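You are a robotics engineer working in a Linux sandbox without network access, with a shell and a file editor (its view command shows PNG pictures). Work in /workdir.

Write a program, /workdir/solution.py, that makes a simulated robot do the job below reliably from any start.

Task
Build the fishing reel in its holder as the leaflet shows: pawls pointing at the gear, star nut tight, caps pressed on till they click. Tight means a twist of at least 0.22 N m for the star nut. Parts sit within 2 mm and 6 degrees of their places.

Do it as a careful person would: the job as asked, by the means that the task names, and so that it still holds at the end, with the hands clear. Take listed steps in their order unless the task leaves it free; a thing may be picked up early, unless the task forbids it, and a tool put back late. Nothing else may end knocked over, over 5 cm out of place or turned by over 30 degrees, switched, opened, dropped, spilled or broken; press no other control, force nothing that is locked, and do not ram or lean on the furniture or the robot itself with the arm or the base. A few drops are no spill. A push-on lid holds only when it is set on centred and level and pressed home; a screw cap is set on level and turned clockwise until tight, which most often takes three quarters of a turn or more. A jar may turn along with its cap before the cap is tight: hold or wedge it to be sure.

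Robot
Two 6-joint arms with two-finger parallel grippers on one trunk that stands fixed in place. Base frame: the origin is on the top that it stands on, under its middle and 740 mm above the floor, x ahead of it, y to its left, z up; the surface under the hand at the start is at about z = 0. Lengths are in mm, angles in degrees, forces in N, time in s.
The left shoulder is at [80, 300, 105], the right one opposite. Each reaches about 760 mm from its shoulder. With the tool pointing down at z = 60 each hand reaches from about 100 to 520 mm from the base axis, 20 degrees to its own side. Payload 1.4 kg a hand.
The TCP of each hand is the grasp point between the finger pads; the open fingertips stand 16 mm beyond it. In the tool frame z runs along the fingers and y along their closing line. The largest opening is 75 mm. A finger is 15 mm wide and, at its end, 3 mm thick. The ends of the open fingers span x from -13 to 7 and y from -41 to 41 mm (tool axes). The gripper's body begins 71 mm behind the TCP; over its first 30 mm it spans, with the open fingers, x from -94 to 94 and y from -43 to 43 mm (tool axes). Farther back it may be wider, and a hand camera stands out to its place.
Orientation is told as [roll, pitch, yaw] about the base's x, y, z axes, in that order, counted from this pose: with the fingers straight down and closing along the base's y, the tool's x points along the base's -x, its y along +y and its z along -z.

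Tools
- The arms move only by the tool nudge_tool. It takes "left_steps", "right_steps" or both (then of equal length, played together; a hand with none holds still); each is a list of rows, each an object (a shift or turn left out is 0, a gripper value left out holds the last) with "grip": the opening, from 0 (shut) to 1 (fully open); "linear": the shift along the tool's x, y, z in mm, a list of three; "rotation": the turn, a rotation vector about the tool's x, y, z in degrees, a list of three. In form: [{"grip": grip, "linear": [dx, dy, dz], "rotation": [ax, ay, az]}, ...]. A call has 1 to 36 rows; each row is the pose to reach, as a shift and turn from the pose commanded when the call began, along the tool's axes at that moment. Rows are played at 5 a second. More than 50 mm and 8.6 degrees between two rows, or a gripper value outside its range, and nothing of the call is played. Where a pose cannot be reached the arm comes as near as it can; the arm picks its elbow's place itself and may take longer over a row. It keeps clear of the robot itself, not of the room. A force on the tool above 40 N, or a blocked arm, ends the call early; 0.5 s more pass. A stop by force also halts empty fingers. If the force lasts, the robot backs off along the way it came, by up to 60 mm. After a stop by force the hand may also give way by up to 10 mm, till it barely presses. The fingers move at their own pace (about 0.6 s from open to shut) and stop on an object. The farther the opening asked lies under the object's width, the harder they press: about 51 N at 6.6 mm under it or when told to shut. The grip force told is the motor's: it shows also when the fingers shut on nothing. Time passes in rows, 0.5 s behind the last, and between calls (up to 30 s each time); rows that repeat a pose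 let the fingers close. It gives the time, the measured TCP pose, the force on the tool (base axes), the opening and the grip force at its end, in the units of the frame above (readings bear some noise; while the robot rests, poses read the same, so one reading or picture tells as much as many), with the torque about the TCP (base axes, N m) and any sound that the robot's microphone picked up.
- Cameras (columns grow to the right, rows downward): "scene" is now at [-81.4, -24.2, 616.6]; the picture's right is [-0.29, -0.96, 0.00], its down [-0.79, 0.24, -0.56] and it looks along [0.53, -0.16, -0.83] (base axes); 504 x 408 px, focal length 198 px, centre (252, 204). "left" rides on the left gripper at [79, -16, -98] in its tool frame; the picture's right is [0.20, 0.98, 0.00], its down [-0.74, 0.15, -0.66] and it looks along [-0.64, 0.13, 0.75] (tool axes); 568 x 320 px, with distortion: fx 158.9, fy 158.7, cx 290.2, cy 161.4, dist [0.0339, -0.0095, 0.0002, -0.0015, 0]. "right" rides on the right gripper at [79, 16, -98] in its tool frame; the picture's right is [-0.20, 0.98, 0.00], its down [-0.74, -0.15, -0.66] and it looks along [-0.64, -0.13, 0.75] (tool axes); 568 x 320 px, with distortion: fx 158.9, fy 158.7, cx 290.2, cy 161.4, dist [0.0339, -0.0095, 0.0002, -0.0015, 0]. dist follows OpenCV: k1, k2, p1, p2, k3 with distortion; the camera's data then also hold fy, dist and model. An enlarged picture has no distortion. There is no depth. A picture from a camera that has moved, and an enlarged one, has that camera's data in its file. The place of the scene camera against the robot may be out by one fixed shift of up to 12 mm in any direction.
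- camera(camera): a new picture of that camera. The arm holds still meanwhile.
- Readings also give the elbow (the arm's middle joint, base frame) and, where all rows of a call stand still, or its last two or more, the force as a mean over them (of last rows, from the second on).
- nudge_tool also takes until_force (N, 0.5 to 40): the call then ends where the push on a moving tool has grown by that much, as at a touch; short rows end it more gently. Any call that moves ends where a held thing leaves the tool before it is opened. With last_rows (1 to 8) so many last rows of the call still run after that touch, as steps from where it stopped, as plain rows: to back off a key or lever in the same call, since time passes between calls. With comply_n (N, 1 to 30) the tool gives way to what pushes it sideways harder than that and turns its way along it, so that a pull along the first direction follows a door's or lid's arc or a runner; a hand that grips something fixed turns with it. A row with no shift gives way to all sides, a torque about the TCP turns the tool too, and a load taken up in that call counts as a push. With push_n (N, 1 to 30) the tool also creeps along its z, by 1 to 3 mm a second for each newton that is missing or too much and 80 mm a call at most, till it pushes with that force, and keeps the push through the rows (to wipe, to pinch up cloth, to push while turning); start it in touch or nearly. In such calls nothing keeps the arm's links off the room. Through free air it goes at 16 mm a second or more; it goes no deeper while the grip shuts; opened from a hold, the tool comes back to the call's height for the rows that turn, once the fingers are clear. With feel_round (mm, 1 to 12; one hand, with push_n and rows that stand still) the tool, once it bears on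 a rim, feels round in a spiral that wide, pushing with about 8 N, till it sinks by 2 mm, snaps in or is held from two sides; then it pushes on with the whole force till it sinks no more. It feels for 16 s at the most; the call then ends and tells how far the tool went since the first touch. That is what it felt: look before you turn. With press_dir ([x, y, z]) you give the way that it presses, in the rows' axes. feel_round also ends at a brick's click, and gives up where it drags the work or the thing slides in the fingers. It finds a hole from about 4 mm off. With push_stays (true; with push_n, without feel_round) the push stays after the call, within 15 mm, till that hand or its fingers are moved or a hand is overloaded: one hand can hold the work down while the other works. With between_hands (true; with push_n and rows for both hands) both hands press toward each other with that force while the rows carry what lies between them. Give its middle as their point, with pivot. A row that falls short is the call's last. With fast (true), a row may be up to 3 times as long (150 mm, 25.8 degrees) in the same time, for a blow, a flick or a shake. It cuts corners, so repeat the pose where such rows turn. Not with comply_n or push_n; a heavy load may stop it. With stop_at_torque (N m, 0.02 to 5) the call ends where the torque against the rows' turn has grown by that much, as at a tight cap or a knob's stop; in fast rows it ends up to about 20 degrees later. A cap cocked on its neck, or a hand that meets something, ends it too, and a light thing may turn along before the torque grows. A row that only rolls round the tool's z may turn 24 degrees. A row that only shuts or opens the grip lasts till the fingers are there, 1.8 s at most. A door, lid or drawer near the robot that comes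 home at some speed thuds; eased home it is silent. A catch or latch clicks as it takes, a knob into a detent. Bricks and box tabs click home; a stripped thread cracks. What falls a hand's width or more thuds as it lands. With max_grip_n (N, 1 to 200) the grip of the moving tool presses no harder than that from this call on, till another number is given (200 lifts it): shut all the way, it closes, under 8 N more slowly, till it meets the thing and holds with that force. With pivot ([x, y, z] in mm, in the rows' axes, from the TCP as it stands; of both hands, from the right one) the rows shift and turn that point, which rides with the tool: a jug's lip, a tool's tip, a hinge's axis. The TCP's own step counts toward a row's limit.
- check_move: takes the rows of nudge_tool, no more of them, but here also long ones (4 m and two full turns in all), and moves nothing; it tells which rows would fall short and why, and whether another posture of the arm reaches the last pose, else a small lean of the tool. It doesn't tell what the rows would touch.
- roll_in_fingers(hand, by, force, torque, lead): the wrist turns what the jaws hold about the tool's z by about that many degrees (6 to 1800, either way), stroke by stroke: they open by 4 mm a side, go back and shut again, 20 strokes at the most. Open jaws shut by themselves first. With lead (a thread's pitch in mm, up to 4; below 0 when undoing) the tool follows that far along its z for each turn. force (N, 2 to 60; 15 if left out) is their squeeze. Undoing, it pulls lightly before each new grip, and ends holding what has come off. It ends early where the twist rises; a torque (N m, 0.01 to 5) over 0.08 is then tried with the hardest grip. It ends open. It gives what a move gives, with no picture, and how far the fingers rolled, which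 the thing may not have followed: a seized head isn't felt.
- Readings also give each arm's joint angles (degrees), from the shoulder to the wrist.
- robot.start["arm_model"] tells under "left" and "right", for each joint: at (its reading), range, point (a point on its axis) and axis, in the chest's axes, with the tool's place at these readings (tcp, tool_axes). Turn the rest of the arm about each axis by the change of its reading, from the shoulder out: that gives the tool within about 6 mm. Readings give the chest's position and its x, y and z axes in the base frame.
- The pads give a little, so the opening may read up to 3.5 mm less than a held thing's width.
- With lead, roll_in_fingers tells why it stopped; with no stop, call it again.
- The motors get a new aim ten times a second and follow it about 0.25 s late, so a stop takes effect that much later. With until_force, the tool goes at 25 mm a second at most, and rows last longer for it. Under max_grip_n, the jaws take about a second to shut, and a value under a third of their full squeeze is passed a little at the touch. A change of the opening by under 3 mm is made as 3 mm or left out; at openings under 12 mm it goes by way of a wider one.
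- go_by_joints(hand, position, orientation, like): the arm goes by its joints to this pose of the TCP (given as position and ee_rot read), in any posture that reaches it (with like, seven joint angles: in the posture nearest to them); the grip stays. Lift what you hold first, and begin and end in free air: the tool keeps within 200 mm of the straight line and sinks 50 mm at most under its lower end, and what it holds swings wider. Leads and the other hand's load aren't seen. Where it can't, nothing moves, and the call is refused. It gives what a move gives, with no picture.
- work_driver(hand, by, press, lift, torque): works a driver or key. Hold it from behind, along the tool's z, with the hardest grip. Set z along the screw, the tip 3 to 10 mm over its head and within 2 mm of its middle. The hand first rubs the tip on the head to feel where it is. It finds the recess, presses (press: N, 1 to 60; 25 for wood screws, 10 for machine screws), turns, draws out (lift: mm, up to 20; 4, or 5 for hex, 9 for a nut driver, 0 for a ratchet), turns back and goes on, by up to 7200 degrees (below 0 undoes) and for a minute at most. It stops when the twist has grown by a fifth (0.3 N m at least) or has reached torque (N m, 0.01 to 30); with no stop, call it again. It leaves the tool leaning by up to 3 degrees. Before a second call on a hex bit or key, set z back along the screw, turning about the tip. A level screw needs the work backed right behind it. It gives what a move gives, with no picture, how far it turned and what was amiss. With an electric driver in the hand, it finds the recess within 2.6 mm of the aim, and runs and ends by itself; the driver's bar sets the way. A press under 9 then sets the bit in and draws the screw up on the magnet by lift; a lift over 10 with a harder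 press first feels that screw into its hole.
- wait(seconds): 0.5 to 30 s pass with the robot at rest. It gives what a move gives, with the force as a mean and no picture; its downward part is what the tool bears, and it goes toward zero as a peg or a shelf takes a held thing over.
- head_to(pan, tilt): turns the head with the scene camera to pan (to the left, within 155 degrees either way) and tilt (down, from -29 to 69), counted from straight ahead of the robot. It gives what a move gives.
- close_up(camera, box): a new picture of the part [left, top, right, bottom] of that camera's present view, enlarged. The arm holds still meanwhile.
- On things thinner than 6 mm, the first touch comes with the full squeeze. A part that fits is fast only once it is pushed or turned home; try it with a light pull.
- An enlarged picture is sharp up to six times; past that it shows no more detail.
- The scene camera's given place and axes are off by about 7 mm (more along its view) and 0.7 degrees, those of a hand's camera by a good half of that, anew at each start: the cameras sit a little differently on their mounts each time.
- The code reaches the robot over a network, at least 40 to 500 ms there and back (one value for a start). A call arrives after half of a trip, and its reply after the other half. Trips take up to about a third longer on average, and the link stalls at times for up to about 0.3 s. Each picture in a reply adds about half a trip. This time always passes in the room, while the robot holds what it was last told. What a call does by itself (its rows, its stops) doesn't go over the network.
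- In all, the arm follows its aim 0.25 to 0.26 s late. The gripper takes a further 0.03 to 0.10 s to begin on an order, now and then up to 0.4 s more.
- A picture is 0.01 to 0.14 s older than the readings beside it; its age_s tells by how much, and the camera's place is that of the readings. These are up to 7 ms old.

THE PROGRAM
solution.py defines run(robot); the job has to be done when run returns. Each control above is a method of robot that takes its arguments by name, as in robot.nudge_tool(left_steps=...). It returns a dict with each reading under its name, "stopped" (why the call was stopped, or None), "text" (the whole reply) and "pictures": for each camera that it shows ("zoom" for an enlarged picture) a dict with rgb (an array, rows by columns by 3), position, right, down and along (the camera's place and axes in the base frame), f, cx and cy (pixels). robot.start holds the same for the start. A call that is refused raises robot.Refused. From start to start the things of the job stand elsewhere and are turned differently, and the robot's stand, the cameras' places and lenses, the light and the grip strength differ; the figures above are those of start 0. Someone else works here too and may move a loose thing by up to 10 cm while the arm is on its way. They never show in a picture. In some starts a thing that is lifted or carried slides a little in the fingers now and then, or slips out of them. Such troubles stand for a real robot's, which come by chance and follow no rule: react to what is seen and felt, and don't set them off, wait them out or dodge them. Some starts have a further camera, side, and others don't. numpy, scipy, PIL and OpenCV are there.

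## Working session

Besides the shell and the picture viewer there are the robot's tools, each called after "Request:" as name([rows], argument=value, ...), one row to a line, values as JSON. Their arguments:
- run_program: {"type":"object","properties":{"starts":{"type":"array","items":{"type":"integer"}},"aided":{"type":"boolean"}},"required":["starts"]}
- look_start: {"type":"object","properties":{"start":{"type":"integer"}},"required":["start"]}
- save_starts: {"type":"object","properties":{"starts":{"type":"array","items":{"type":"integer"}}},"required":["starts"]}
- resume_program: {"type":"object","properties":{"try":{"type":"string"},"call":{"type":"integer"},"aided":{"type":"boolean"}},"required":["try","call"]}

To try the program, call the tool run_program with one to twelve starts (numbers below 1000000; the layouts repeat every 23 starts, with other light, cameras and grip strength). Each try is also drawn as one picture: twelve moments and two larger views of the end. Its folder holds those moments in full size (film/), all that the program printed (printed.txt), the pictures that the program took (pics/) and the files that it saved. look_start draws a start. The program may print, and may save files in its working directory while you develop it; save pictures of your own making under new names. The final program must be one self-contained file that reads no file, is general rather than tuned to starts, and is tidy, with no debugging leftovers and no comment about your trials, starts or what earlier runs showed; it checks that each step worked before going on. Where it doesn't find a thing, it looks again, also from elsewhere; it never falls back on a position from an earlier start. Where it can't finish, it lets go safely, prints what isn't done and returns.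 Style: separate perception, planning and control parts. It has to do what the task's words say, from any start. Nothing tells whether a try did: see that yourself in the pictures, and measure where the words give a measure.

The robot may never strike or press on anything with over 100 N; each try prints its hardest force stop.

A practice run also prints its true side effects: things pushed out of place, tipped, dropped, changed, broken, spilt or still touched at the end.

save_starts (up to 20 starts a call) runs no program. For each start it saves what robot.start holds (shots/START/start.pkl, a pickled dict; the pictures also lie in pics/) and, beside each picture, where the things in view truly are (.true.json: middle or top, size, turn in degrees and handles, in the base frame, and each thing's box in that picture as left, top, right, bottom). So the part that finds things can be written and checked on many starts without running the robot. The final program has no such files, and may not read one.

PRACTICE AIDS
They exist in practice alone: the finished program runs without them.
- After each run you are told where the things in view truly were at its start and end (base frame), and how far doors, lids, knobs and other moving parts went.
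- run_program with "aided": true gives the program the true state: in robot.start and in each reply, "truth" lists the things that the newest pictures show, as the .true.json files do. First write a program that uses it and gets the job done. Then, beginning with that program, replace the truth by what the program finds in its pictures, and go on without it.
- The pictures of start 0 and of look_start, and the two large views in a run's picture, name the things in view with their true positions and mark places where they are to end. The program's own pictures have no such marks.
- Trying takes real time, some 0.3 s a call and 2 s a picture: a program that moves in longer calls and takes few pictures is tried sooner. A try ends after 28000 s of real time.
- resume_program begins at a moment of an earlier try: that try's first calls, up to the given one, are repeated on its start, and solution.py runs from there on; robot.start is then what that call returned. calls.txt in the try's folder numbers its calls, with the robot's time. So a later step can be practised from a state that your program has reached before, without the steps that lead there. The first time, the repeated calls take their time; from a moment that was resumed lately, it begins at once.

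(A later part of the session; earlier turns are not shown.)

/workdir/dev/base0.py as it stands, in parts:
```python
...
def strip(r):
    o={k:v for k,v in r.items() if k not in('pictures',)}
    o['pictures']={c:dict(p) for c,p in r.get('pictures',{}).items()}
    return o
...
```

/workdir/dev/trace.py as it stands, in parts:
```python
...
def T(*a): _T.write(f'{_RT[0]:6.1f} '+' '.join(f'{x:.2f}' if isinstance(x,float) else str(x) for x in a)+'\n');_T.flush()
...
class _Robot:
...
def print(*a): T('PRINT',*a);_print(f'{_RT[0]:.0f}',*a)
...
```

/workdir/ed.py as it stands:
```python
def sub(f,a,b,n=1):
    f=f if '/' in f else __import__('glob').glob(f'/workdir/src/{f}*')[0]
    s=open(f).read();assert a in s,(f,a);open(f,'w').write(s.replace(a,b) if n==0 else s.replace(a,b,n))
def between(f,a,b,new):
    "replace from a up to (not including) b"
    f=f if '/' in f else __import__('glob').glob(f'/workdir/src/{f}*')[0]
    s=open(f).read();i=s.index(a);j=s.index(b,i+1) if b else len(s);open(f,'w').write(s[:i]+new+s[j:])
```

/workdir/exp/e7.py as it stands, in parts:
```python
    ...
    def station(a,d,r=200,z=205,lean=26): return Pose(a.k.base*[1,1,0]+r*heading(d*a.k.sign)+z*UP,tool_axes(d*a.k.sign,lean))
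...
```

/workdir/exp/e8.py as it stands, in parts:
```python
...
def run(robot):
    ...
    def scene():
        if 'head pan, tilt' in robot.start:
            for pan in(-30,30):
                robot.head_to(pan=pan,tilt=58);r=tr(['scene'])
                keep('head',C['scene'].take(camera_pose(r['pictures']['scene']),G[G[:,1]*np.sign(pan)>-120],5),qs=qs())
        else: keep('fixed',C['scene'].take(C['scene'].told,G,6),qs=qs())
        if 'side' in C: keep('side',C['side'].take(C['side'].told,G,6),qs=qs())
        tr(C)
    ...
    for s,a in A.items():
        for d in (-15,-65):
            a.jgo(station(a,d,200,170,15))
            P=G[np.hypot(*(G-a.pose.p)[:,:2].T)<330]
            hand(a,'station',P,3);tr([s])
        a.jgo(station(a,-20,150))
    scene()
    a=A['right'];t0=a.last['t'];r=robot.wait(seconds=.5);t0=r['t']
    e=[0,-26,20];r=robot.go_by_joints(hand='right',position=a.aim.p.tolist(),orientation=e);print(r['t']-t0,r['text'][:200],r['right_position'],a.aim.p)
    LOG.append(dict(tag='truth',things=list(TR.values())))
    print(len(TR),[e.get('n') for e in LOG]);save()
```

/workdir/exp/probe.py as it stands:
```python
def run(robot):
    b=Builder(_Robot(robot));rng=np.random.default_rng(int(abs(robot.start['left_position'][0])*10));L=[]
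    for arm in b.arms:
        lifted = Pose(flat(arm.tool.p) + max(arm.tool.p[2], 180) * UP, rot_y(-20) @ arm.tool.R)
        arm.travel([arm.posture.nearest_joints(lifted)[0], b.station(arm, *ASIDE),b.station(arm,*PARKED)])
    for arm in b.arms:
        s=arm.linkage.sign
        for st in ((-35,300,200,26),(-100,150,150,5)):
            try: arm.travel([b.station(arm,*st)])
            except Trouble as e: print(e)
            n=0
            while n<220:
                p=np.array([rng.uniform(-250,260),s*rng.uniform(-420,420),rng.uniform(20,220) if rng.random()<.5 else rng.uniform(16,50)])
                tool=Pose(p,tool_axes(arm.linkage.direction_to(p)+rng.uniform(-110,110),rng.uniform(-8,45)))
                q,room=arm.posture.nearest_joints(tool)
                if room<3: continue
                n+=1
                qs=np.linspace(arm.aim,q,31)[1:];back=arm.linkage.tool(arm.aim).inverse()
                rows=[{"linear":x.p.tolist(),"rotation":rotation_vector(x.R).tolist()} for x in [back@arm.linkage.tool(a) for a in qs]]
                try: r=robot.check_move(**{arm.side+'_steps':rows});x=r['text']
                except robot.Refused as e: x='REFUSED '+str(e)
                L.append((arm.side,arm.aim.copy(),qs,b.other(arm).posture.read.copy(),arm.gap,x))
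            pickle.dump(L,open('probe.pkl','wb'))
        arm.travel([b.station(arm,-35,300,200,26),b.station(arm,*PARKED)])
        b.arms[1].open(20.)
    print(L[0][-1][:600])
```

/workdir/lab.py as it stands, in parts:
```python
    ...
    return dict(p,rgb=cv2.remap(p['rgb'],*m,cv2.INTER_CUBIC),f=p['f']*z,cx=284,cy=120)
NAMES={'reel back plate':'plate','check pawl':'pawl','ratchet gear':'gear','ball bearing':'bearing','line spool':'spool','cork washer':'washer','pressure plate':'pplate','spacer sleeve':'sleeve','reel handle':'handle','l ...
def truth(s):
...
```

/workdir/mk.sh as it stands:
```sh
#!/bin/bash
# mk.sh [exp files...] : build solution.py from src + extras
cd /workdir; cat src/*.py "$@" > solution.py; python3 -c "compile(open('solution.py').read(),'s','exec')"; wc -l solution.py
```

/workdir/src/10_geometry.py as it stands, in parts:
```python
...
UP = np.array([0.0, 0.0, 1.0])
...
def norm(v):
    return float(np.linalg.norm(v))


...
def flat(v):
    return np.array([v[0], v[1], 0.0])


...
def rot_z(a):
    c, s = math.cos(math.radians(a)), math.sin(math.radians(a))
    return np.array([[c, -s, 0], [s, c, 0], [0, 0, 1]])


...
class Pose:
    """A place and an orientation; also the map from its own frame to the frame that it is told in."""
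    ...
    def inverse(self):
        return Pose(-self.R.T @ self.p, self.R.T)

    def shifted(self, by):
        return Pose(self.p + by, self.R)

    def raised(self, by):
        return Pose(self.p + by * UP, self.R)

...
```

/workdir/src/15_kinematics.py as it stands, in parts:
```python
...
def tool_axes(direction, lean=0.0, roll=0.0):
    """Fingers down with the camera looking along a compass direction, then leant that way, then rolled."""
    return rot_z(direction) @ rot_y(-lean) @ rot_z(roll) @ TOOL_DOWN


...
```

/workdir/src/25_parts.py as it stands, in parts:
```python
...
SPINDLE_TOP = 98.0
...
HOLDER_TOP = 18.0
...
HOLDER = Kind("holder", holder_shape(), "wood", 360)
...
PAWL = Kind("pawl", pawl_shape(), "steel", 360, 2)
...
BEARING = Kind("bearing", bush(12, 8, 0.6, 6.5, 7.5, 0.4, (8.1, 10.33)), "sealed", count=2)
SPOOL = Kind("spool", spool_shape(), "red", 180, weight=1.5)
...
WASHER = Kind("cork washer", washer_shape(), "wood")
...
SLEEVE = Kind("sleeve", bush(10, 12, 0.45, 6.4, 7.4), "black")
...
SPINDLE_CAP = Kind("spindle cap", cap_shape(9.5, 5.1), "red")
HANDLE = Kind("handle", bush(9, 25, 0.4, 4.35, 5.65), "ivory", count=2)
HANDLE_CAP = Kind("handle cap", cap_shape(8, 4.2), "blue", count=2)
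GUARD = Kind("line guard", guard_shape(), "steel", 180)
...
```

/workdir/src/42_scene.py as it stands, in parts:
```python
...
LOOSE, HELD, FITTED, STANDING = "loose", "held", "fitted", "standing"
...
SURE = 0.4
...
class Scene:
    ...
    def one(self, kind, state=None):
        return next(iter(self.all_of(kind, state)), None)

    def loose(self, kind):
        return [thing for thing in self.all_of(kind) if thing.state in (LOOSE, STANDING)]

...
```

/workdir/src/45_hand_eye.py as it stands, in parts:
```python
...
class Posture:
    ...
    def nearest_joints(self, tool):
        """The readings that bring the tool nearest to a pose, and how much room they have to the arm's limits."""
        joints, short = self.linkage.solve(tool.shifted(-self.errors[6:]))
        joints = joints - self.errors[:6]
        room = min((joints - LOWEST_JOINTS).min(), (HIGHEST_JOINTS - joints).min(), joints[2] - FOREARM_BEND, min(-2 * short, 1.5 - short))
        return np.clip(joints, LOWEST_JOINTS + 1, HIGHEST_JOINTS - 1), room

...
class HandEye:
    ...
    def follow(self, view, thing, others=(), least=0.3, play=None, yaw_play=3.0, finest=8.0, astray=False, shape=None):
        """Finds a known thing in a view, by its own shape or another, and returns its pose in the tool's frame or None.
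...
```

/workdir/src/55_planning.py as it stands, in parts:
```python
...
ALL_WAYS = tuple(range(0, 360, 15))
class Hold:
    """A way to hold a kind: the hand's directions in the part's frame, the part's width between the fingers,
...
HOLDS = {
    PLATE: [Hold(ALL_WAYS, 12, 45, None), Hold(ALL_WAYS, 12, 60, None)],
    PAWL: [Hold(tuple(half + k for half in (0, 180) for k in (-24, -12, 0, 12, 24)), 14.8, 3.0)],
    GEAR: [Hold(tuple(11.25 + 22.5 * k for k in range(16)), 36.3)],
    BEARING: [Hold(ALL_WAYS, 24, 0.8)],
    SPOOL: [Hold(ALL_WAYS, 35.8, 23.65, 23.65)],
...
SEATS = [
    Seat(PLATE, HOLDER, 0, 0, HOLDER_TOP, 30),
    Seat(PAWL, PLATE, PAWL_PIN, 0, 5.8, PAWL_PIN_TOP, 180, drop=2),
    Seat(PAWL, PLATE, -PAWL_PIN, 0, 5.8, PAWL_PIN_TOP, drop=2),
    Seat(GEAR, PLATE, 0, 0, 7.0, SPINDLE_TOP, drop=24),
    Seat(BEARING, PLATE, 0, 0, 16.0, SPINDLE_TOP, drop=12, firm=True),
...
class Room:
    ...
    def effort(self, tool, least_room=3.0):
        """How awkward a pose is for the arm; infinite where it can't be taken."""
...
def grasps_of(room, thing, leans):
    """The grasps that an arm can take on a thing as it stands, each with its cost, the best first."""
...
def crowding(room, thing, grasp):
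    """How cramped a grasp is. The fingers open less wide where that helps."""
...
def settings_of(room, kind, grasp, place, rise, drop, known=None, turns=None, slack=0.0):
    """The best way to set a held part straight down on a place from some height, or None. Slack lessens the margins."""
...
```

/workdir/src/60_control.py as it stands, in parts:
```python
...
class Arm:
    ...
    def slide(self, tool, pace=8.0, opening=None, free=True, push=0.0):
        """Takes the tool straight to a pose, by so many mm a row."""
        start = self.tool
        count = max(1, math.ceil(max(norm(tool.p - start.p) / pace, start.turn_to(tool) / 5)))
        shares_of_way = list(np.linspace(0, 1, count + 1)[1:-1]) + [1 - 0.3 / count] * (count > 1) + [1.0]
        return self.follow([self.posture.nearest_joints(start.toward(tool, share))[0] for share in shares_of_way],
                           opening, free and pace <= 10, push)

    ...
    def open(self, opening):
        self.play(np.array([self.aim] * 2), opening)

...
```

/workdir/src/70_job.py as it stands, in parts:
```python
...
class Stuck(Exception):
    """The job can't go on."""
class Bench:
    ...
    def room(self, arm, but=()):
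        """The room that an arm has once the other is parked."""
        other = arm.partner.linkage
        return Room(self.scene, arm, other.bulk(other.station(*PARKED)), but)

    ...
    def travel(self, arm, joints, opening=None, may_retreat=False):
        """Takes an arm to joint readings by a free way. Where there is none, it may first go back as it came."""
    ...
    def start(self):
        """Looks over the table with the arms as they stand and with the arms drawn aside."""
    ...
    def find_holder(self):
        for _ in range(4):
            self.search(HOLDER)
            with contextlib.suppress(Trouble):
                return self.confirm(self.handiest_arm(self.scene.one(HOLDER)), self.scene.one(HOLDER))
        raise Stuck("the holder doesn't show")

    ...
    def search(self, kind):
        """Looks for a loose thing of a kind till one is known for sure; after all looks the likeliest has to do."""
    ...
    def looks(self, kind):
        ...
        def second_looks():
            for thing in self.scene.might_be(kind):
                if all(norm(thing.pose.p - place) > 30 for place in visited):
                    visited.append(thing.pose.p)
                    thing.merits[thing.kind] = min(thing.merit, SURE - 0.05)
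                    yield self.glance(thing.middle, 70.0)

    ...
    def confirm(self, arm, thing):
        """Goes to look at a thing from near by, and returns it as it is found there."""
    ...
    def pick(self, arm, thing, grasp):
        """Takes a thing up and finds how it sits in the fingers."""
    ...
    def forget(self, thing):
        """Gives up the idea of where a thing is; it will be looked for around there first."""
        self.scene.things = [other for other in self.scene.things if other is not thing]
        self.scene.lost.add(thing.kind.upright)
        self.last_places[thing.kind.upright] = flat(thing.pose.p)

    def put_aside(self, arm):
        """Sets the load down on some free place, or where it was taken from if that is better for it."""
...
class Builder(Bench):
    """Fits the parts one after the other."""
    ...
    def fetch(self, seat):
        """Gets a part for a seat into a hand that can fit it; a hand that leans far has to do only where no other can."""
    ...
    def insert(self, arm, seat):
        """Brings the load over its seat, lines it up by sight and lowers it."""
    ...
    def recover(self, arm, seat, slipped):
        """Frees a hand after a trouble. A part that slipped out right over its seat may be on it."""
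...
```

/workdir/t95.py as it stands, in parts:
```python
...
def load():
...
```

```bash
cd /workdir && python3 - <<'E'
from ed import *
sub('70',"thing.merits[thing.kind] = min(thing.merit, SURE - 0.05)","thing.merits[thing.kind.upright] = min(thing.merit, SURE - 0.05)")
E
grep -h "closed" runs/032_*/trace.txt | wc -l
python3 - <<'E'
import glob,collections,re
d=collections.defaultdict(list)
for f in glob.glob('/workdir/runs/03[2-6]_*/trace.txt')+glob.glob('/workdir/runs/030_*/trace.txt'):
    k=None
    for l in open(f):
        m=re.search(r'PICK \w+ ([a-z ]+) \[',l)
        if m: k=m[1]
        m=re.search(r'closed ([\d.]+)',l)
        if m and k: d[k].append(float(m[1]));k=None
import numpy as np
for k,v in d.items(): print(k,len(v),np.percentile(v,[0,10,50,90,100]).round(1))
E
cat > exp/tip.py <<'E'
_NM={'pawl':'check pawl','gear':'ratchet gear','bearing':'ball bearing','spool':'line spool','sleeve':'spacer sleeve','handle':'reel handle','back plate':'reel back plate'}
def _tr(r,kind):
    tr=r.get('truth') or [];tr=tr['things'] if isinstance(tr,dict) else tr
    return [t for t in tr if t['name']==_NM.get(kind.name,kind.name)]
def _drop(b,R,arm,k):
    h=b.scene.one(HOLDER);kind=arm.load.kind;place=h.pose.raised(HOLDER_TOP+SPINDLE_TOP+15)
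    st=settings_of(b.room(arm),kind,arm.grasp,place,5,0,turns=ALL_WAYS)
    goal=arm.posture.nearest_joints(place@Pose(R=rot_z(st.turn))@arm.grasp.part.inverse())[0] if st else arm.linkage.station(0,250,150,20)
    P=[];of=arm.follow;arm.follow=lambda path,*a,**kw:(P.append(path),True)[1]
    try: b.travel(arm,goal)
    finally: del arm.follow
    path=P[0];k=min(k,len(path)-2);thing=arm.load;w=arm.grasp.hold.width;arm.load=None
    on=R.nudge_tool
    def nt(**kw):
        rows=kw[arm.side+'_steps'];rows[min(k,len(rows)-1)]['grip']=min(1,(w+8)/75);return on(**kw)
    R.nudge_tool=nt
    try: arm.follow(path[:k+2])
    finally: del R.nudge_tool
    thing.pose=arm.tool@arm.grasp.part;T('DROP',kind.name,thing.pose.p);b.forget(thing);arm.slide(arm.tool.raised(12),free=False)
def _tip(b,R,arm):
    """sets it down, takes it with a back lean, lets it go with a forward lean"""
    t=arm.load;b.put_aside(arm);t=b.confirm(arm,t);room=b.room(arm)
    if t.kind is PAWL: HOLDS[PAWL].insert(0,Hold((90,270),22.5,3.0))
    g=next(g for _,g in grasps_of(room,t,(-30,)) if g.hold is HOLDS[t.kind][0] and crowding(room,t,g)<math.inf)
    if t.kind is PAWL: HOLDS[PAWL].pop(0)
    b.pick(arm,t,g);arm.slide(arm.tool.raised(12));c=t.pose((0,0,t.kind.shape.height/2))
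    for lean in (55,48,40):
        tool=Pose(arm.tool.p,tool_axes(g.way+t.pose.yaw,lean));tool=tool.shifted(flat(c)+22*UP-(tool@g.part)((0,0,t.kind.shape.height/2)))
        if room.effort(tool)<math.inf: break
    arm.slide(tool,free=False);arm.load=None;arm.open(g.hold.width+14);T('TIP',t.kind.name,t.pose.p,lean);b.forget(t);arm.slide(arm.tool.raised(35),free=False)
def _get(b,R,seat):
    for _ in range(8):
        try:
            for a in b.arms:
                if a.load: b.recover(a,seat,sl)
            arm=b.fetch(seat);tr=min(_tr(R.camera(camera=arm.side),seat.kind),key=lambda t:norm(arm.tool.p-t['centre']),default={})
            print('GOT',seat.kind.name,'tilt',tr.get('tilt',0) if tr else '?');return arm
        except Trouble as e: print('trouble',e);sl=isinstance(e,Slip)
    raise Stuck('8 troubles')
def run(robot):
    R=_Robot(robot);b=Builder(R);seed=int(abs(robot.start['left_position'][0])*10)+int(abs(robot.start['right_position'][2])*10);rng=np.random.default_rng(seed)
    b.seat_pose=lambda s:b.scene.one(HOLDER).pose@SEATS[0].pose@(SEATS[5].pose if s.base is SPOOL else Pose())@s.pose
    try:
        b.start();b.find_holder()
        A=[HANDLE,HANDLE_CAP,GUARD,SPINDLE_CAP];B=[PAWL,SLEEVE,WASHER,BEARING]
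        for kind in [*rng.permutation(A)[:2],rng.choice(B)]:
            seat=next(s for s in SEATS if s.kind is kind)
            try:
                arm=_get(b,R,seat)
                for t in b.scene.loose(kind)[:kind.count-1]: t.state=FITTED
                if kind in (PAWL,SLEEVE,BEARING) or kind is not WASHER and rng.random()<.3: _tip(b,R,arm)
                else: _drop(b,R,arm,int(rng.integers(4,8)))
                b.put_aside(_get(b,R,seat))
            except (Stuck,Trouble,StopIteration) as e:
                print('FAILED',kind.name,repr(e))
                for a in b.arms:
                    if a.load: a.load=None;a.open(60)
    except Exception: print(traceback.format_exc()[-700:])
E
./mk.sh dev/trace.py exp/tip.py
```

```text
371
sleeve 24 [18.2 18.3 18.6 19.  19.1]
star nut 27 [36.6 42.4 42.6 42.6 42.8]
spindle cap 29 [17.4 17.5 17.6 17.9 18. ]
handle 48 [16.4 16.5 16.7 16.9 17. ]
handle cap 63 [14.3 14.5 14.8 17.6 17.8]
line guard 23 [11.  11.  44.9 45.2 45.5]
back plate 27 [10.8 10.9 11.  11.1 11.2]
pawl 70 [ 0.  13.  13.2 13.8 13.9]
gear 29 [34.7 34.8 35.4 35.6 35.8]
bearing 54 [ 0.  22.1 22.4 22.8 22.9]
spool 24 [34.4 34.4 35.3 35.4 35.5]
cork washer 23 [32.2 32.3 33.2 33.3 44. ]
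pressure plate 26 [31.6 31.9 32.4 32.8 32.9]
3287 solution.py
```

```bash
cd /workdir && python3 - <<'E'
import glob,collections,re
for f in glob.glob('/workdir/runs/03[2-6]_*/trace.txt')+glob.glob('/workdir/runs/030_*/trace.txt'):
    k=None
    for l in open(f):
        m=re.search(r'PICK \w+ ([a-z ]+) \[',l)
        if m: k=m[1];L=l
        m=re.search(r'closed ([\d.]+)',l)
        if m and k:
            if k=='handle cap' and float(m[1])>16: print(f[14:26],L.strip(),m[1])
            k=None
E
```

```text
032_start50/ 1482.6 PICK left handle cap [514.2 218.8   0. ] r 461 way 10 lean 10 spare 6.00 17.80
032_start50/ 1593.5 PICK left handle cap [277.7  26.9   0. ] r 349 way 6 lean 10 spare 6.00 17.80
032_start50/ 1696.0 PICK left handle cap [277.2  24.5   0. ] r 350 way 6 lean 10 spare 6.00 17.80
032_start50/ 1798.3 PICK left handle cap [286.3  17.4   0. ] r 362 way 6 lean 10 spare 6.00 17.60
032_start50/ 1904.5 PICK left handle cap [284.5  19.3   0. ] r 359 way 6 lean 10 spare 6.00 17.60
032_start50/ 2008.8 PICK left handle cap [284.   17.6   0. ] r 360 way 6 lean 10 spare 6.00 17.60
032_start50/ 2110.7 PICK left handle cap [282.8  22.6   0. ] r 355 way 6 lean 10 spare 6.00 16.40
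032_start50/ 2317.4 PICK left handle cap [279.1  19.9   0. ] r 355 way 6 lean 10 spare 6.00 16.50
032_start50/ 2525.2 PICK left handle cap [279.6  20.    0. ] r 355 way 6 lean 10 spare 6.00 16.40
032_start50/ 2732.6 PICK left handle cap [279.5  18.2   0. ] r 357 way 6 lean 10 spare 6.00 16.60
032_start50/ 2941.4 PICK left handle cap [280.   19.5   0. ] r 356 way 6 lean 10 spare 6.00 16.60
032_start50/ 3144.9 PICK left handle cap [281.8  12.7   0. ] r 362 way 7 lean 10 spare 6.00 17.70
032_start50/ 3244.7 PICK left handle cap [284.5  18.4   0. ] r 360 way 6 lean 10 spare 6.00 17.60
```

Request:
run_program(starts=[1,3,4,6,8,10,11,12], aided=true)

```text
start 1: the program ran to its end; ended at 494 s after 499 calls; force stops 0; side effects: none; picture: runs/037_start1/film.png
truly, at the start (base frame, mm): reel back plate middle [142.0, -58.0, 49.0], turned -1.0 degrees; check pawl middle [152.0, 119.0, 5.0], turned 76.0 degrees; check pawl middle [417.0, -47.0, 5.0], turned 173.0 degrees; ratchet gear middle [297.0, 140.0, 5.0], turned 104.0 degrees; ball bearing middle [359.0, 70.0, 4.0], turned 59.0 degrees; line spool middle [160.0, -623.0, 29.0], turned -78.0 degrees; ball bearing middle [393.0, -137.0, 4.0], turned -74.0 degrees; cork washer middle [449.0, -244.0, 17.0], turned -52.0 degrees; pressure plate middle [453.0, -369.0, 4.0], turned 41.0 degrees; spacer sleeve middle [366.0, -270.0, 6.0], turned 124.0 degrees; reel handle middle [422.0, -609.0, 13.0], turned 94.0 degrees; reel handle middle [354.0, -446.0, 13.0], turned 14.0 degrees; line guard middle [432.0, 88.0, 21.0], turned -158.0 degrees; spindle cap middle [373.0, -528.0, 7.0], turned 153.0 degrees; handle cap middle [348.0, 0.0, 7.0], turned -53.0 degrees; handle cap middle [308.0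, 52.0, 7.0], turned -42.0 degrees
truly, at the end (base frame, mm): reel back plate middle [142.0, -58.0, 49.0], turned -1.0 degrees; check pawl middle [152.0, 119.0, 5.0], turned 76.0 degrees; check pawl middle [417.0, -47.0, 5.0], turned 173.0 degrees; ratchet gear middle [297.0, 140.0, 5.0], turned 104.0 degrees; ball bearing middle [359.0, 70.0, 4.0], turned 59.0 degrees; ball bearing middle [393.0, -137.0, 4.0], turned -74.0 degrees; cork washer middle [401.0, -196.0, 2.0], turned -46.0 degrees; pressure plate middle [453.0, -369.0, 4.0], turned 41.0 degrees; spacer sleeve middle [366.0, -270.0, 6.0], turned 124.0 degrees; reel handle middle [422.0, -609.0, 13.0], turned 94.0 degrees; line guard middle [247.0, 10.0, 21.0], turned -120.0 degrees; spindle cap middle [373.0, -528.0, 7.0], turned 153.0 degrees; handle cap middle [348.0, 0.0, 7.0], turned -53.0 degrees; handle cap middle [308.0, 52.0, 7.0], turned -42.0 degrees; washer rest middle [449.0, -244.0, 8.0], turned -52.0 degrees; leaflet middle [620.0, -237.0, 133.0], turned -92.0 degrees
100 GOT handle tilt 1
153 trouble the tipped handle 90 isn't where it was
156 trouble the tipped handle 90 isn't where it was
175 GOT handle tilt 180
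207 GOT line guard tilt ?
258 trouble the tipped line guard 92 isn't where it was
313 trouble the tipped line guard 92 isn't where it was
363 trouble the tipped line guard 92 isn't where it was
434 GOT line guard tilt 0
462 GOT cork washer tilt 0
483 GOT cork washer tilt 0

start 3: the program ran to its end; ended at 1188 s after 772 calls; force stops 0; side effects: none; picture: runs/037_start3/film.png
truly, at the start (base frame, mm): reel back plate middle [176.0, 53.0, 49.0], turned -92.0 degrees; ratchet gear middle [328.0, 98.0, 5.0], turned -95.0 degrees; ball bearing middle [356.0, 169.0, 4.0], turned -161.0 degrees; line spool middle [439.0, -222.0, 29.0], turned -80.0 degrees; ball bearing middle [374.0, 302.0, 4.0], turned -15.0 degrees; cork washer middle [382.0, -405.0, 17.0], turned -121.0 degrees; pressure plate middle [478.0, -509.0, 4.0], turned -122.0 degrees; spacer sleeve middle [275.0, -358.0, 6.0], turned -170.0 degrees; reel handle middle [454.0, -384.0, 13.0], turned -107.0 degrees; line guard middle [467.0, 76.0, 21.0], turned 85.0 degrees; spindle cap middle [288.0, -510.0, 7.0], turned -159.0 degrees; handle cap middle [416.0, 67.0, 7.0], turned -66.0 degrees; handle cap middle [490.0, 25.0, 7.0], turned -158.0 degrees; washer rest middle [382.0, -405.0, 8.0], turned -121.0 degrees; leaflet middle [621.0, -146.0, 133.0], turned -89.0 degrees; sea line box middle [650.0, 250.0, 55.0], turned -82.0 degrees
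truly, at the end (base frame, mm): 
93 GOT line guard tilt 1
962 FAILED line guard Stuck('no line guard is to be seen')
979 GOT spindle cap tilt ?
1133 GOT spindle cap tilt ?
1167 GOT pawl tilt ?
1188 FAILED pawl StopIteration()

start 4: the program ran to its end; ended at 2223 s after 1297 calls; force stops 0; side effects: none; picture: runs/037_start4/film.png
truly, at the start (base frame, mm): reel back plate middle [785.0, 308.0, 49.0], turned -43.0 degrees; check pawl middle [471.0, 322.0, 5.0], turned 72.0 degrees; check pawl middle [480.0, 479.0, 5.0], turned 35.0 degrees; ratchet gear middle [610.0, 314.0, 5.0], turned -20.0 degrees; line spool middle [134.0, 76.0, 29.0], turned 108.0 degrees; ball bearing middle [494.0, 33.0, 4.0], turned -143.0 degrees; cork washer middle [380.0, -3.0, 17.0], turned -151.0 degrees; spacer sleeve middle [314.0, -176.0, 6.0], turned -171.0 degrees; reel handle middle [443.0, 54.0, 13.0], turned 82.0 degrees; line guard middle [264.0, 463.0, 21.0], turned -77.0 degrees; spindle cap middle [218.0, -295.0, 7.0], turned -25.0 degrees; handle cap middle [662.0, 248.0, 7.0], turned -76.0 degrees; handle cap middle [478.0, 188.0, 7.0], turned -121.0 degrees; reel grease box middle [325.0, -396.0, 30.0], turned -137.0 degrees; washer rest middle [380.0, -3.0, 8.0], turned -151.0 degrees; leaflet middle [581.0, -71.0, 133.0], turned -133.0 degrees
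truly, at the end (base frame, mm): reel back plate middle [785.0, 308.0, 49.0], turned -43.0 degrees; ratchet gear middle [610.0, 314.0, 5.0], turned -20.0 degrees; line spool middle [134.0, 76.0, 29.0], turned 108.0 degrees; ball bearing middle [494.0, 33.0, 4.0], turned -143.0 degrees; spacer sleeve middle [268.0, 12.0, 6.0], turned -170.0 degrees; reel handle middle [397.0, 127.0, 27.0], turned 43.0 degrees; star nut middle [173.0, -49.0, 6.0], turned -139.0 degrees; spindle cap middle [343.0, 119.0, 25.0], turned 86.0 degrees; handle cap middle [662.0, 248.0, 7.0], turned -76.0 degrees; handle cap middle [478.0, 188.0, 7.0], turned -121.0 degrees; washer rest middle [380.0, -3.0, 8.0], turned -151.0 degrees; leaflet middle [581.0, -71.0, 133.0], turned -133.0 degrees; leaflet middle [-171.0, -833.0, 133.0], turned -135.0 degrees; reel grease box middle [325.0, -396.0, 30.0], turned -137.0 degrees; lantern hood middle [-361.0, -544.0, 18.0], turned -135.0 degrees
126 GOT spindle cap tilt 1
1015 FAILED spindle cap Stuck('no spindle cap is to be seen')
1038 GOT handle tilt 0
2100 FAILED handle Stuck('no handle is to be seen')
2124 GOT sleeve tilt 0
2211 GOT sleeve tilt 0

start 6: the program ran to its end; ended at 1258 s after 838 calls; force stops 0; side effects: none; picture: runs/037_start6/film.png
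truly, at the start (base frame, mm): reel back plate middle [273.0, 293.0, 49.0], turned 145.0 degrees; ratchet gear middle [333.0, 555.0, 5.0], turned 114.0 degrees; ball bearing middle [534.0, 518.0, 4.0], turned 91.0 degrees; line spool middle [295.0, -263.0, 29.0], turned -128.0 degrees; ball bearing middle [439.0, 335.0, 4.0], turned 38.0 degrees; cork washer middle [386.0, -11.0, 17.0], turned -112.0 degrees; pressure plate middle [103.0, 37.0, 4.0], turned -31.0 degrees; spacer sleeve middle [482.0, -244.0, 6.0], turned -19.0 degrees; reel handle middle [439.0, -90.0, 13.0], turned -94.0 degrees; reel handle middle [142.0, -102.0, 13.0], turned -113.0 degrees; line guard middle [248.0, 430.0, 21.0], turned 164.0 degrees; star nut middle [257.0, -116.0, 6.0], turned -140.0 degrees; spindle cap middle [439.0, -238.0, 7.0], turned -60.0 degrees; handle cap middle [539.0, 382.0, 7.0], turned 172.0 degrees; handle cap middle [455.0, 193.0, 7.0], turned -1.0 degrees; reel grease box middle [660.0, -300.0, 30.0], turned -92.0 degrees
truly, at the end (base frame, mm): reel back plate middle [273.0, 293.0, 49.0], turned 145.0 degrees; ratchet gear middle [333.0, 555.0, 5.0], turned 114.0 degrees; ball bearing middle [534.0, 518.0, 4.0], turned 91.0 degrees; line spool middle [295.0, -263.0, 29.0], turned -128.0 degrees; ball bearing middle [425.0, 360.0, 4.0], turned -16.0 degrees; cork washer middle [386.0, -11.0, 17.0], turned -112.0 degrees; pressure plate middle [103.0, 37.0, 4.0], turned -31.0 degrees; spacer sleeve middle [482.0, -244.0, 6.0], turned -19.0 degrees; reel handle middle [439.0, -90.0, 13.0], turned -94.0 degrees; reel handle middle [142.0, -102.0, 13.0], turned -113.0 degrees; star nut middle [257.0, -116.0, 6.0], turned -140.0 degrees; spindle cap middle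 [229.0, -27.0, 7.0], turned -63.0 degrees; handle cap middle [539.0, 382.0, 7.0], turned 172.0 degrees; sea line box middle [650.0, 550.0, 55.0], turned -82.0 degrees; leaflet middle [631.0, 114.0, 133.0], turned -92.0 degrees; washer rest middle [386.0, -11.0, 8.0], turned -112.0 degrees
136 GOT handle cap tilt 1
909 FAILED handle cap Stuck('no handle cap is to be seen')
928 GOT spindle cap tilt 1
1145 GOT spindle cap tilt 0
1176 GOT bearing tilt 0
1244 GOT bearing tilt 180

start 8: the program ran to its end; ended at 493 s after 412 calls; force stops 0; side effects: none; picture: runs/037_start8/film.png
truly, at the start (base frame, mm): reel back plate middle [257.0, 28.0, 49.0], turned 178.0 degrees; check pawl middle [116.0, 60.0, 5.0], turned 99.0 degrees; check pawl middle [185.0, 201.0, 5.0], turned 166.0 degrees; ratchet gear middle [306.0, 154.0, 5.0], turned -98.0 degrees; ball bearing middle [149.0, -47.0, 4.0], turned -86.0 degrees; line spool middle [106.0, -468.0, 29.0], turned 114.0 degrees; ball bearing middle [485.0, 77.0, 4.0], turned 136.0 degrees; cork washer middle [404.0, -372.0, 17.0], turned -118.0 degrees; pressure plate middle [339.0, -528.0, 4.0], turned 166.0 degrees; spacer sleeve middle [395.0, -202.0, 6.0], turned 173.0 degrees; reel handle middle [226.0, -292.0, 13.0], turned 165.0 degrees; reel handle middle [333.0, -659.0, 13.0], turned 142.0 degrees; line guard middle [311.0, 232.0, 21.0], turned 122.0 degrees; spindle cap middle [288.0, -477.0, 7.0], turned 113.0 degrees; handle cap middle [368.0, -66.0, 7.0], turned 7.0 degrees; handle cap middle [446.0, -217.0, 7.0], turned -17.0 degrees
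truly, at the end (base frame, mm): 
135 GOT line guard tilt 1
210 GOT line guard tilt 0
250 GOT handle cap tilt 0
370 GOT handle cap tilt 1
402 GOT bearing tilt 0
481 GOT bearing tilt 180

start 10: the program ran to its end; ended at 489 s after 363 calls; force stops 0; side effects: none; picture: runs/037_start10/film.png
truly, at the start (base frame, mm): reel back plate middle [289.0, 393.0, 49.0], turned 110.0 degrees; check pawl middle [403.0, 592.0, 5.0], turned -135.0 degrees; ratchet gear middle [668.0, 274.0, 5.0], turned 112.0 degrees; ball bearing middle [524.0, 406.0, 4.0], turned 43.0 degrees; line spool middle [197.0, 113.0, 29.0], turned 45.0 degrees; cork washer middle [383.0, 91.0, 17.0], turned -147.0 degrees; pressure plate middle [251.0, -5.0, 4.0], turned 45.0 degrees; spacer sleeve middle [158.0, -69.0, 6.0], turned -12.0 degrees; reel handle middle [341.0, 30.0, 13.0], turned -22.0 degrees; reel handle middle [329.0, -28.0, 13.0], turned -150.0 degrees; line guard middle [742.0, 413.0, 21.0], turned -97.0 degrees; star nut middle [140.0, 15.0, 6.0], turned -105.0 degrees; spindle cap middle [110.0, -54.0, 7.0], turned -76.0 degrees; handle cap middle [629.0, 379.0, 7.0], turned -168.0 degrees; handle cap middle [526.0, 165.0, 7.0], turned 5.0 degrees; reel grease box middle [325.0, -325.0, 30.0], turned -137.0 degrees
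truly, at the end (base frame, mm): 
148 GOT handle cap tilt 1
178 GOT handle cap tilt 1
199 trouble the line guard isn't where it was
272 GOT line guard tilt 1
365 GOT line guard tilt 0
401 GOT sleeve tilt 0
474 GOT sleeve tilt 180

start 11: the program ran to its end; ended at 458 s after 384 calls; force stops 0; side effects: none; picture: runs/037_start11/film.png
truly, at the start (base frame, mm): reel back plate middle [274.0, 338.0, 49.0], turned -87.0 degrees; check pawl middle [581.0, 389.0, 5.0], turned -118.0 degrees; ratchet gear middle [576.0, 323.0, 5.0], turned 32.0 degrees; ball bearing middle [781.0, 350.0, 4.0], turned -79.0 degrees; line spool middle [123.0, 106.0, 29.0], turned -12.0 degrees; ball bearing middle [656.0, 252.0, 4.0], turned 144.0 degrees; cork washer middle [404.0, -52.0, 17.0], turned -133.0 degrees; pressure plate middle [228.0, -249.0, 4.0], turned 138.0 degrees; reel handle middle [250.0, 139.0, 13.0], turned 158.0 degrees; reel handle middle [265.0, 56.0, 13.0], turned 50.0 degrees; line guard middle [459.0, 333.0, 21.0], turned 78.0 degrees; star nut middle [123.0, -56.0, 6.0], turned -25.0 degrees; spindle cap middle [163.0, -205.0, 7.0], turned -167.0 degrees; handle cap middle [620.0, 186.0, 7.0], turned -23.0 degrees; handle cap middle [478.0, 132.0, 7.0], turned -141.0 degrees; reel grease box middle [325.0, -396.0, 30.0], turned -137.0 degrees
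truly, at the end (base frame, mm): reel back plate middle [274.0, 338.0, 49.0], turned -87.0 degrees; check pawl middle [446.0, 410.0, 6.0], turned 42.0 degrees; ratchet gear middle [576.0, 323.0, 5.0], turned 32.0 degrees; line spool middle [123.0, 106.0, 29.0], turned -12.0 degrees; cork washer middle [404.0, -52.0, 17.0], turned -133.0 degrees; pressure plate middle [228.0, -249.0, 4.0], turned 138.0 degrees; spacer sleeve middle [315.0, -80.0, 6.0], turned -80.0 degrees; reel handle middle [250.0, 139.0, 13.0], turned 158.0 degrees; reel handle middle [291.0, 11.0, 13.0], turned -129.0 degrees; line guard middle [447.0, 318.0, 21.0], turned 94.0 degrees; star nut middle [123.0, -56.0, 6.0], turned -25.0 degrees; spindle cap middle [163.0, -205.0, 7.0], turned -167.0 degrees; leaflet middle [-171.0, -833.0, 133.0], turned -135.0 degrees; reel grease box middle [325.0, -396.0, 30.0], turned -137.0 degrees; lantern hood middle [-361.0, -544.0, 18.0], turned -135.0 degrees
108 GOT line guard tilt 1
134 GOT line guard tilt 0
164 GOT handle tilt 1
231 GOT handle tilt 1
265 GOT pawl tilt 0
336 trouble the tipped pawl 90b isn't between the fingers
363 trouble the tipped pawl 90 isn't between the fingers
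389 trouble the tipped pawl 90b isn't between the fingers
395 trouble the tipped pawl 90b isn't where it was
422 trouble the tipped pawl 90b isn't between the fingers
447 trouble the tipped pawl 90 isn't between the fingers
451 trouble the tipped pawl 90 isn't where it was
457 trouble the tipped pawl 90b isn't where it was
457 FAILED pawl Stuck('8 troubles')

start 12: the program ran to its end; ended at 717 s after 562 calls; force stops 0; side effects: none; picture: runs/037_start12/film.png
truly, at the start (base frame, mm): reel back plate middle [644.0, 414.0, 49.0], turned 135.0 degrees; check pawl middle [549.0, 505.0, 5.0], turned 43.0 degrees; ratchet gear middle [785.0, 312.0, 5.0], turned -136.0 degrees; line spool middle [150.0, 110.0, 29.0], turned 67.0 degrees; ball bearing middle [692.0, 260.0, 4.0], turned -128.0 degrees; cork washer middle [399.0, 53.0, 17.0], turned -134.0 degrees; pressure plate middle [314.0, -162.0, 4.0], turned 52.0 degrees; spacer sleeve middle [229.0, 200.0, 6.0], turned -172.0 degrees; reel handle middle [335.0, -45.0, 13.0], turned -75.0 degrees; reel handle middle [163.0, 285.0, 13.0], turned 151.0 degrees; line guard middle [506.0, 448.0, 21.0], turned 0.0 degrees; star nut middle [279.0, -78.0, 6.0], turned 3.0 degrees; spindle cap middle [211.0, -211.0, 7.0], turned -180.0 degrees; handle cap middle [479.0, 293.0, 7.0], turned -23.0 degrees; handle cap middle [521.0, 210.0, 7.0], turned -164.0 degrees; reel grease box middle [325.0, -325.0, 30.0], turned -137.0 degrees
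truly, at the end (base frame, mm): reel back plate middle [644.0, 414.0, 49.0], turned 135.0 degrees; ratchet gear middle [785.0, 312.0, 5.0], turned -136.0 degrees; ball bearing middle [779.0, 522.0, 4.0], turned -138.0 degrees; line spool middle [150.0, 110.0, 29.0], turned 67.0 degrees; ball bearing middle [692.0, 260.0, 4.0], turned -128.0 degrees; cork washer middle [393.0, 152.0, 20.0], turned -126.0 degrees; pressure plate middle [314.0, -162.0, 4.0], turned 52.0 degrees; spacer sleeve middle [229.0, 200.0, 6.0], turned -172.0 degrees; reel handle middle [335.0, -45.0, 13.0], turned -75.0 degrees; reel handle middle [163.0, 285.0, 13.0], turned 151.0 degrees; line guard middle [510.0, 387.0, 7.0], turned -134.0 degrees; star nut middle [279.0, -78.0, 6.0], turned 3.0 degrees; spindle cap middle [211.0, -211.0, 7.0], turned -180.0 degrees; handle cap middle [521.0, 210.0, 7.0], turned -164.0 degrees; leaflet middle [-171.0, -763.0, 133.0], turned -135.0 degrees; washer rest middle [399.0, 53.0, 8.0], turned -134.0 degrees
123 GOT handle cap tilt 0
193 GOT handle cap tilt 0
225 GOT line guard tilt 2
235 trouble no free way for the arm
235 trouble no free way for the arm
235 trouble no free way for the arm
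235 trouble no free way for the arm
235 trouble no free way for the arm
235 trouble no free way for the arm
235 trouble no place to look from
235 trouble no place to look from
235 FAILED line guard Stuck('8 troubles')
260 GOT cork washer tilt 1
320 trouble no free way for the arm
375 trouble no free way for the arm
430 trouble no free way for the arm
484 trouble no free way for the arm
539 trouble no free way for the arm
595 trouble no free way for the arm
654 trouble no free way for the arm
716 trouble no free way for the arm
716 FAILED cork washer Stuck('8 troubles')
```

```bash
cd /workdir && for s in 1 3 4 6 8 10 11 12; do echo "== $s"; grep -E "DROP|TIP |LIE|STAND_UP|STOOD|GOT|FAILED" runs/037_start$s/trace.txt | cut -c1-150 | head -32; done
```

```text
== 1
  99.7 PRINT GOT handle tilt 1
 102.3 DROP handle [ 363.5 -331.7   56.4]
 111.3 LIE #37 tipped handle 90 -> tipped handle 90 0.80 [ 357.5 -370.9    1.3] 115 slant 19
 111.3 STAND_UP tipped handle 90
 139.7 STOOD True 12
 149.5 LIE #50 handle -> tipped handle 90 0.10 [ 328.8 -349.6   -1. ] 0 slant 24
 149.5 STAND_UP tipped handle 90
 165.6 LIE #67 handle -> handle 0.76 [ 245.6 -411.4   -0.3] 0 slant 19
 174.9 PRINT GOT handle tilt 180
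 207.4 PRINT GOT line guard tilt ?
 210.1 DROP line guard [383.2 220.9  82. ]
 372.2 LIE #106 tipped line guard 92 -> tipped line guard 92 0.60 [391.9 216.2  -0.6] 118 slant 24
 372.2 STAND_UP tipped line guard 92
 401.6 STOOD True 2
 421.9 LIE #124 line guard -> line guard 0.59 [228.7  67.6   0.9] 121 slant 18
 433.6 PRINT GOT line guard tilt 0
 462.3 PRINT GOT cork washer tilt 0
 464.9 DROP cork washer [ 330.  -186.5  111.4]
 483.3 PRINT GOT cork washer tilt 0
== 3
  92.8 PRINT GOT line guard tilt 1
  96.7 DROP line guard [424.6 191.4  77.3]
 962.4 PRINT FAILED line guard Stuck('no line guard is to be seen')
 979.1 PRINT GOT spindle cap tilt ?
1017.9 TIP spindle cap [ 286.3 -515.2   19.1] 55
1031.3 LIE #193 spindle cap -> tipped spindle cap 180 0.70 [ 277.8 -495.9    0. ] 0 slant 18
1031.3 STAND_UP tipped spindle cap 180
1062.6 STOOD True 94
1073.5 LIE #207 tipped spindle cap 90 -> tipped spindle cap 90 0.79 [332.2 -18.9  -0.1] 153 slant 18
1073.5 STAND_UP tipped spindle cap 90
1108.1 STOOD True 16
1119.2 LIE #221 spindle cap -> spindle cap 0.87 [330.2 -18.6   1.3] 0 slant 19
1133.1 PRINT GOT spindle cap tilt ?
1166.6 PRINT GOT pawl tilt ?
1187.7 PRINT FAILED pawl StopIteration()
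== 4
 125.7 PRINT GOT spindle cap tilt 1
 128.8 DROP spindle cap [355.2 152.1 120.4]
1014.7 PRINT FAILED spindle cap Stuck('no spindle cap is to be seen')
1037.5 PRINT GOT handle tilt 0
1040.7 DROP handle [357.6 164.2 131.7]
2099.7 PRINT FAILED handle Stuck('no handle is to be seen')
2124.5 PRINT GOT sleeve tilt 0
2162.6 TIP sleeve [256.6 -35.   33.9] 55
2199.3 LIE #292 sleeve -> sleeve 0.72 [300.4   9.5  -3.4] 0 slant 20
2210.8 PRINT GOT sleeve tilt 0
== 6
 136.0 PRINT GOT handle cap tilt 1
 140.4 DROP handle cap [312.1 123.6 116.8]
 908.9 PRINT FAILED handle cap Stuck('no handle cap is to be seen')
 928.5 PRINT GOT spindle cap tilt 1
 972.2 TIP spindle cap [ 409.6 -215.1   21.6] 55
 987.4 LIE #165 spindle cap -> tipped spindle cap 180 0.72 [ 394.5 -187.1    0.7] 0 slant 19
 987.4 STAND_UP tipped spindle cap 180
1023.1 STOOD True 98
1058.5 LIE #181 tipped spindle cap 90 -> tipped spindle cap 90 0.61 [234.8 -32.9  -1.2] 148 slant 19
1058.5 STAND_UP tipped spindle cap 90
1104.2 STOOD True 4
1128.8 LIE #198 spindle cap -> spindle cap 0.80 [234.1 -36.9   0.8] 0 slant 20
1144.8 PRINT GOT spindle cap tilt 0
1176.1 PRINT GOT bearing tilt 0
1215.6 TIP bearing [437.9 336.1  20. ] 55
1231.0 LIE #219 bearing -> bearing 0.78 [431.9 361.4  -0.3] 0 slant 21
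1244.4 PRINT GOT bearing tilt 180
== 8
 134.6 PRINT GOT line guard tilt 1
 138.3 DROP line guard [316.2 286.4  82.6]
 199.0 LIE #34 line guard -> line guard 0.56 [314.6 272.9   0.4] 154 slant 13
 210.3 PRINT GOT line guard tilt 0
 250.2 PRINT GOT handle cap tilt 0
 293.1 TIP handle cap [ 438.9 -286.2   20.2] 55
 307.2 LIE #63 tipped handle cap 90 -> tipped handle cap 90 0.80 [ 428.3 -251.3   -3.7] -66 slant 18
 307.2 STAND_UP tipped handle cap 90
 345.3 STOOD True 8
 358.0 LIE #79 handle cap -> handle cap 0.80 [ 311.  -347.3   -1.5] 0 slant 17
 370.1 PRINT GOT handle cap tilt 1
 401.5 PRINT GOT bearing tilt 0
 453.1 TIP bearing [ 450.  -281.8   20.6] 55
 467.8 LIE #109 bearing -> bearing 0.52 [ 442.5 -258.    -1.3] 0 slant 13
 480.6 PRINT GOT bearing tilt 180
== 10
 147.7 PRINT GOT handle cap tilt 1
 151.4 DROP handle cap [455.8 198.3  98.9]
 163.9 LIE #28 handle cap -> handle cap 0.73 [517.5 171.8   0.8] 0 slant 31
 177.5 PRINT GOT handle cap tilt 1
 255.5 LIE #49 line guard -> line guard 0.53 [410.1 501.6  -2.3] 88 slant 25
 271.7 PRINT GOT line guard tilt 1
 275.8 DROP line guard [417.6 385.6  61.1]
 289.4 LIE #62 tipped line guard 92 -> tipped line guard 92 0.63 [420.1 343.5  -0.2] -138 slant 20
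 289.4 STAND_UP tipped line guard 92
 328.4 STOOD True 6
 346.5 LIE #76 line guard -> line guard 0.60 [446.9 496.4  -1.6] 46 slant 18
 364.9 PRINT GOT line guard tilt 0
 401.3 PRINT GOT sleeve tilt 0
 444.6 TIP sleeve [185.9 -70.7  20.4] 55
 460.8 LIE #105 sleeve -> sleeve 0.68 [210.3 -56.   -0.3] 0 slant 19
 474.4 PRINT GOT sleeve tilt 180
== 11
 108.5 PRINT GOT line guard tilt 1
 111.4 DROP line guard [417.7 226.9  77.5]
 121.4 LIE #31 line guard -> line guard 0.60 [434.4 264.7   0.5] 70 slant 18
 134.2 PRINT GOT line guard tilt 0
 164.1 PRINT GOT handle tilt 1
 166.9 DROP handle [333.2 115.7  84.7]
 177.0 LIE #51 tipped handle 90 -> tipped handle 90 0.78 [262.   71.3   3.3] 26 slant 19
 177.0 STAND_UP tipped handle 90
 211.7 STOOD True 8
 221.0 LIE #66 handle -> handle 0.73 [291.8  11.8   0.3] -1 slant 19
 231.0 PRINT GOT handle tilt 1
 264.7 PRINT GOT pawl tilt 0
 303.5 TIP pawl [424.2 420.8  21. ] 40
 317.5 LIE #90 tipped pawl 90b -> tipped pawl 90b 0.41 [443.2 407.6   0.5] 125 slant 18
 317.5 STAND_UP tipped pawl 90b
 344.8 LIE #96 tipped pawl 90b -> tipped pawl 90 0.33 [430.  416.6  -0.4] -48 slant 17
 344.8 STAND_UP tipped pawl 90
 369.2 LIE #102 tipped pawl 90b -> tipped pawl 90b 0.56 [447.4 407.8   0.4] 126 slant 19
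 369.2 STAND_UP tipped pawl 90b
 404.2 LIE #115 tipped pawl 90b -> tipped pawl 90b 0.28 [448.4 415.3  -0.2] -55 slant 19
 404.2 STAND_UP tipped pawl 90b
 429.4 LIE #121 tipped pawl 90b -> tipped pawl 90 0.38 [447.5 413.2  -5.2] -45 slant 22
 429.4 STAND_UP tipped pawl 90
 457.2 PRINT FAILED pawl Stuck('8 troubles')
== 12
 123.2 PRINT GOT handle cap tilt 0
 163.9 TIP handle cap [438.7 373.3  18.7] 40
 178.6 LIE #36 handle cap -> handle cap 0.87 [450.6 328.7   0.5] 0 slant 22
 192.6 PRINT GOT handle cap tilt 0
 224.8 PRINT GOT line guard tilt 2
 228.1 DROP line guard [435.  349.5 110.4]
 235.3 PRINT FAILED line guard Stuck('8 troubles')
 259.5 PRINT GOT cork washer tilt 1
 262.8 DROP cork washer [388.1 183.9 113.2]
 716.5 PRINT FAILED cork washer Stuck('8 troubles')
```

```bash
cd /workdir && echo s3; awk '$1>96 && $1<962' runs/037_start3/trace.txt | grep -E "TRUTH|round.*guard" | cut -c1-170 | head -8; awk '$1>96 && $1<130' runs/037_start3/trace.txt | grep -E "round" | cut -c1-260 | head -4; echo s6; awk '$1>140 && $1<908' runs/037_start6/trace.txt | grep -E "TRUTH" | cut -c1-170 | head -6;  awk '$1>140 && $1<170' runs/037_start6/trace.txt | grep -E "round" | cut -c1-260 | head -3; echo s12; awk '$1>227 && $1<236' runs/037_start12/trace.txt | cut -c1-260 | head -14; awk '$1>262 && $1<322' runs/037_start12/trace.txt | cut -c1-200 | grep -v TEXT | head -30
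```

```text
s3
 101.4  round #27 ['bearing 0.79 [374.1 302.6]', 'handle cap 0.75 [416.6  66.8]', 'bearing 0.71 [357.3 169.4]', 'gear 0.70 [329.   97.5]', 'pawl 0.40 [367.4 223.5]', 'handle cap 0.84 [496.9  19.3]', 'pawl 0.55 [408.2 217.5]'] err [  0.1   0.   -0.1  -3.7  -0.1
 105.9  round #31 ['bearing 0.79 [375.1 303.2]', 'bearing 0.71 [358.1 170.1]', 'pawl 0.42 [374.5 221.4]', 'pawl 0.55 [421.2 215.1]'] err [  0.1   0.   -0.   -3.7  -0.1  -2.  -15.    1.5   4.1]
s6
 140.4       TRUTH handle cap (228.0, 95.0, 25.0) 104.00 tilt 180
 278.1       TRUTH check pawl (128.0, 394.0, 5.0) -60.00
 294.4 TRUTH0 {'name': 'sea line box', 'centre': [650.0, 550.0, 55.0], 'size': [220.0, 110.0, 110.0], 'yaw': -82.0, 'tilt': 0, 'foot_top_z': [0.0, 110.0]}
 294.4       TRUTH sea line box (650.0, 550.0, 55.0) -82.00
 330.7 TRUTH0 {'name': 'lantern hood', 'centre': [280.0, -890.0, 18.0], 'size': [92.0, 92.0, 36.0], 'yaw': -90.0, 'tilt': 0, 'foot_top_z': [0.0, 36.0]}
 330.7       TRUTH lantern hood (280.0, -890.0, 18.0) -90.00
 144.6  round #32 ['holder 0.72 [286.6 117.4]', 'back plate 0.67 [276.8 294.2]'] err [ -0.2   0.4  -0.2  -3.9   1.8   0.3 -15.6  -2.6   5.4]
s12
 228.1 DROP line guard [435.  349.5 110.4]
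 229.6    slide [ 0.  0. 12.] miss [-0.1  0.3 -1.3] 0.10 F [-2.  -1.2 -1. ] tip z 145.66
 229.6  plan line guard None
 229.6  travel left [[-9, 602, 222]]
 235.3 PRINT trouble no free way for the arm
 235.3  plan line guard None
 235.3 PRINT trouble no free way for the arm
 235.3  plan line guard None
 235.3 PRINT trouble no free way for the arm
 235.3  plan line guard None
 235.3 PRINT trouble no free way for the arm
 235.3  plan line guard None
 235.3 PRINT trouble no free way for the arm
 235.3  plan line guard None
 262.8 DROP cork washer [388.1 183.9 113.2]
 264.4    slide [ 0.  0. 12.] miss [-0.1  0.1 -0.6] 0.10 F [-2.2  0.4 -2.2] tip z 121.84
 264.4  travel left [[307, 212, 144]]
 266.4   follow #55 holder ok 0.76 709 tool [ 1.4 -1.   1.5] [-0.2 -0.5 -0.1] thing [-0.3  2.3] -0.20
 266.4   follow #56 sleeve ok 0.73 181 tool [ 0.1 -0.3 -0. ] [-0.  -0.   0.1] thing [-0.2  0.9] 0.00
 266.4   follow #57 washer rest ok 0.73 169 tool [-0.1  0.  -0.1] [ 0.1  0.  -0. ] thing [ 0.3 -0.3] -0.30
 266.4  round #58 ['holder 0.71 [364.1 230.4]', 'sleeve 0.76 [236.3 192.4]', 'washer rest 0.69 [407.3  45.5]'] err [  0.    0.2  -0.3  -4.4   0.8   0.1 -13.5  -9.1   3.8]
 266.4  travel left [[-11, 604, 225]]
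 273.1  travel right [[5, -600, 216]]
 274.6 survey #59 9.24 19
 274.6 survey #60 15.11 22
 274.6 scene ['leaflet 0.92 [571  -4]', 'sleeve 0.76 [236 192]', 'holder 0.71 [364 230]', 'back plat 0.66 [655 410]', 'star nut 0.59 [278 -78]', 'handle 0.74 [336 -46]', 'handle 0.74 [168 278]', 'hand
 274.6  travel left [[265, 293, 215]]
 317.4  travel right [[5, -600, 216], [7, -600, 214]]
 319.6 PRINT trouble no free way for the arm
 319.6  travel left [[-11, 604, 225]]
```

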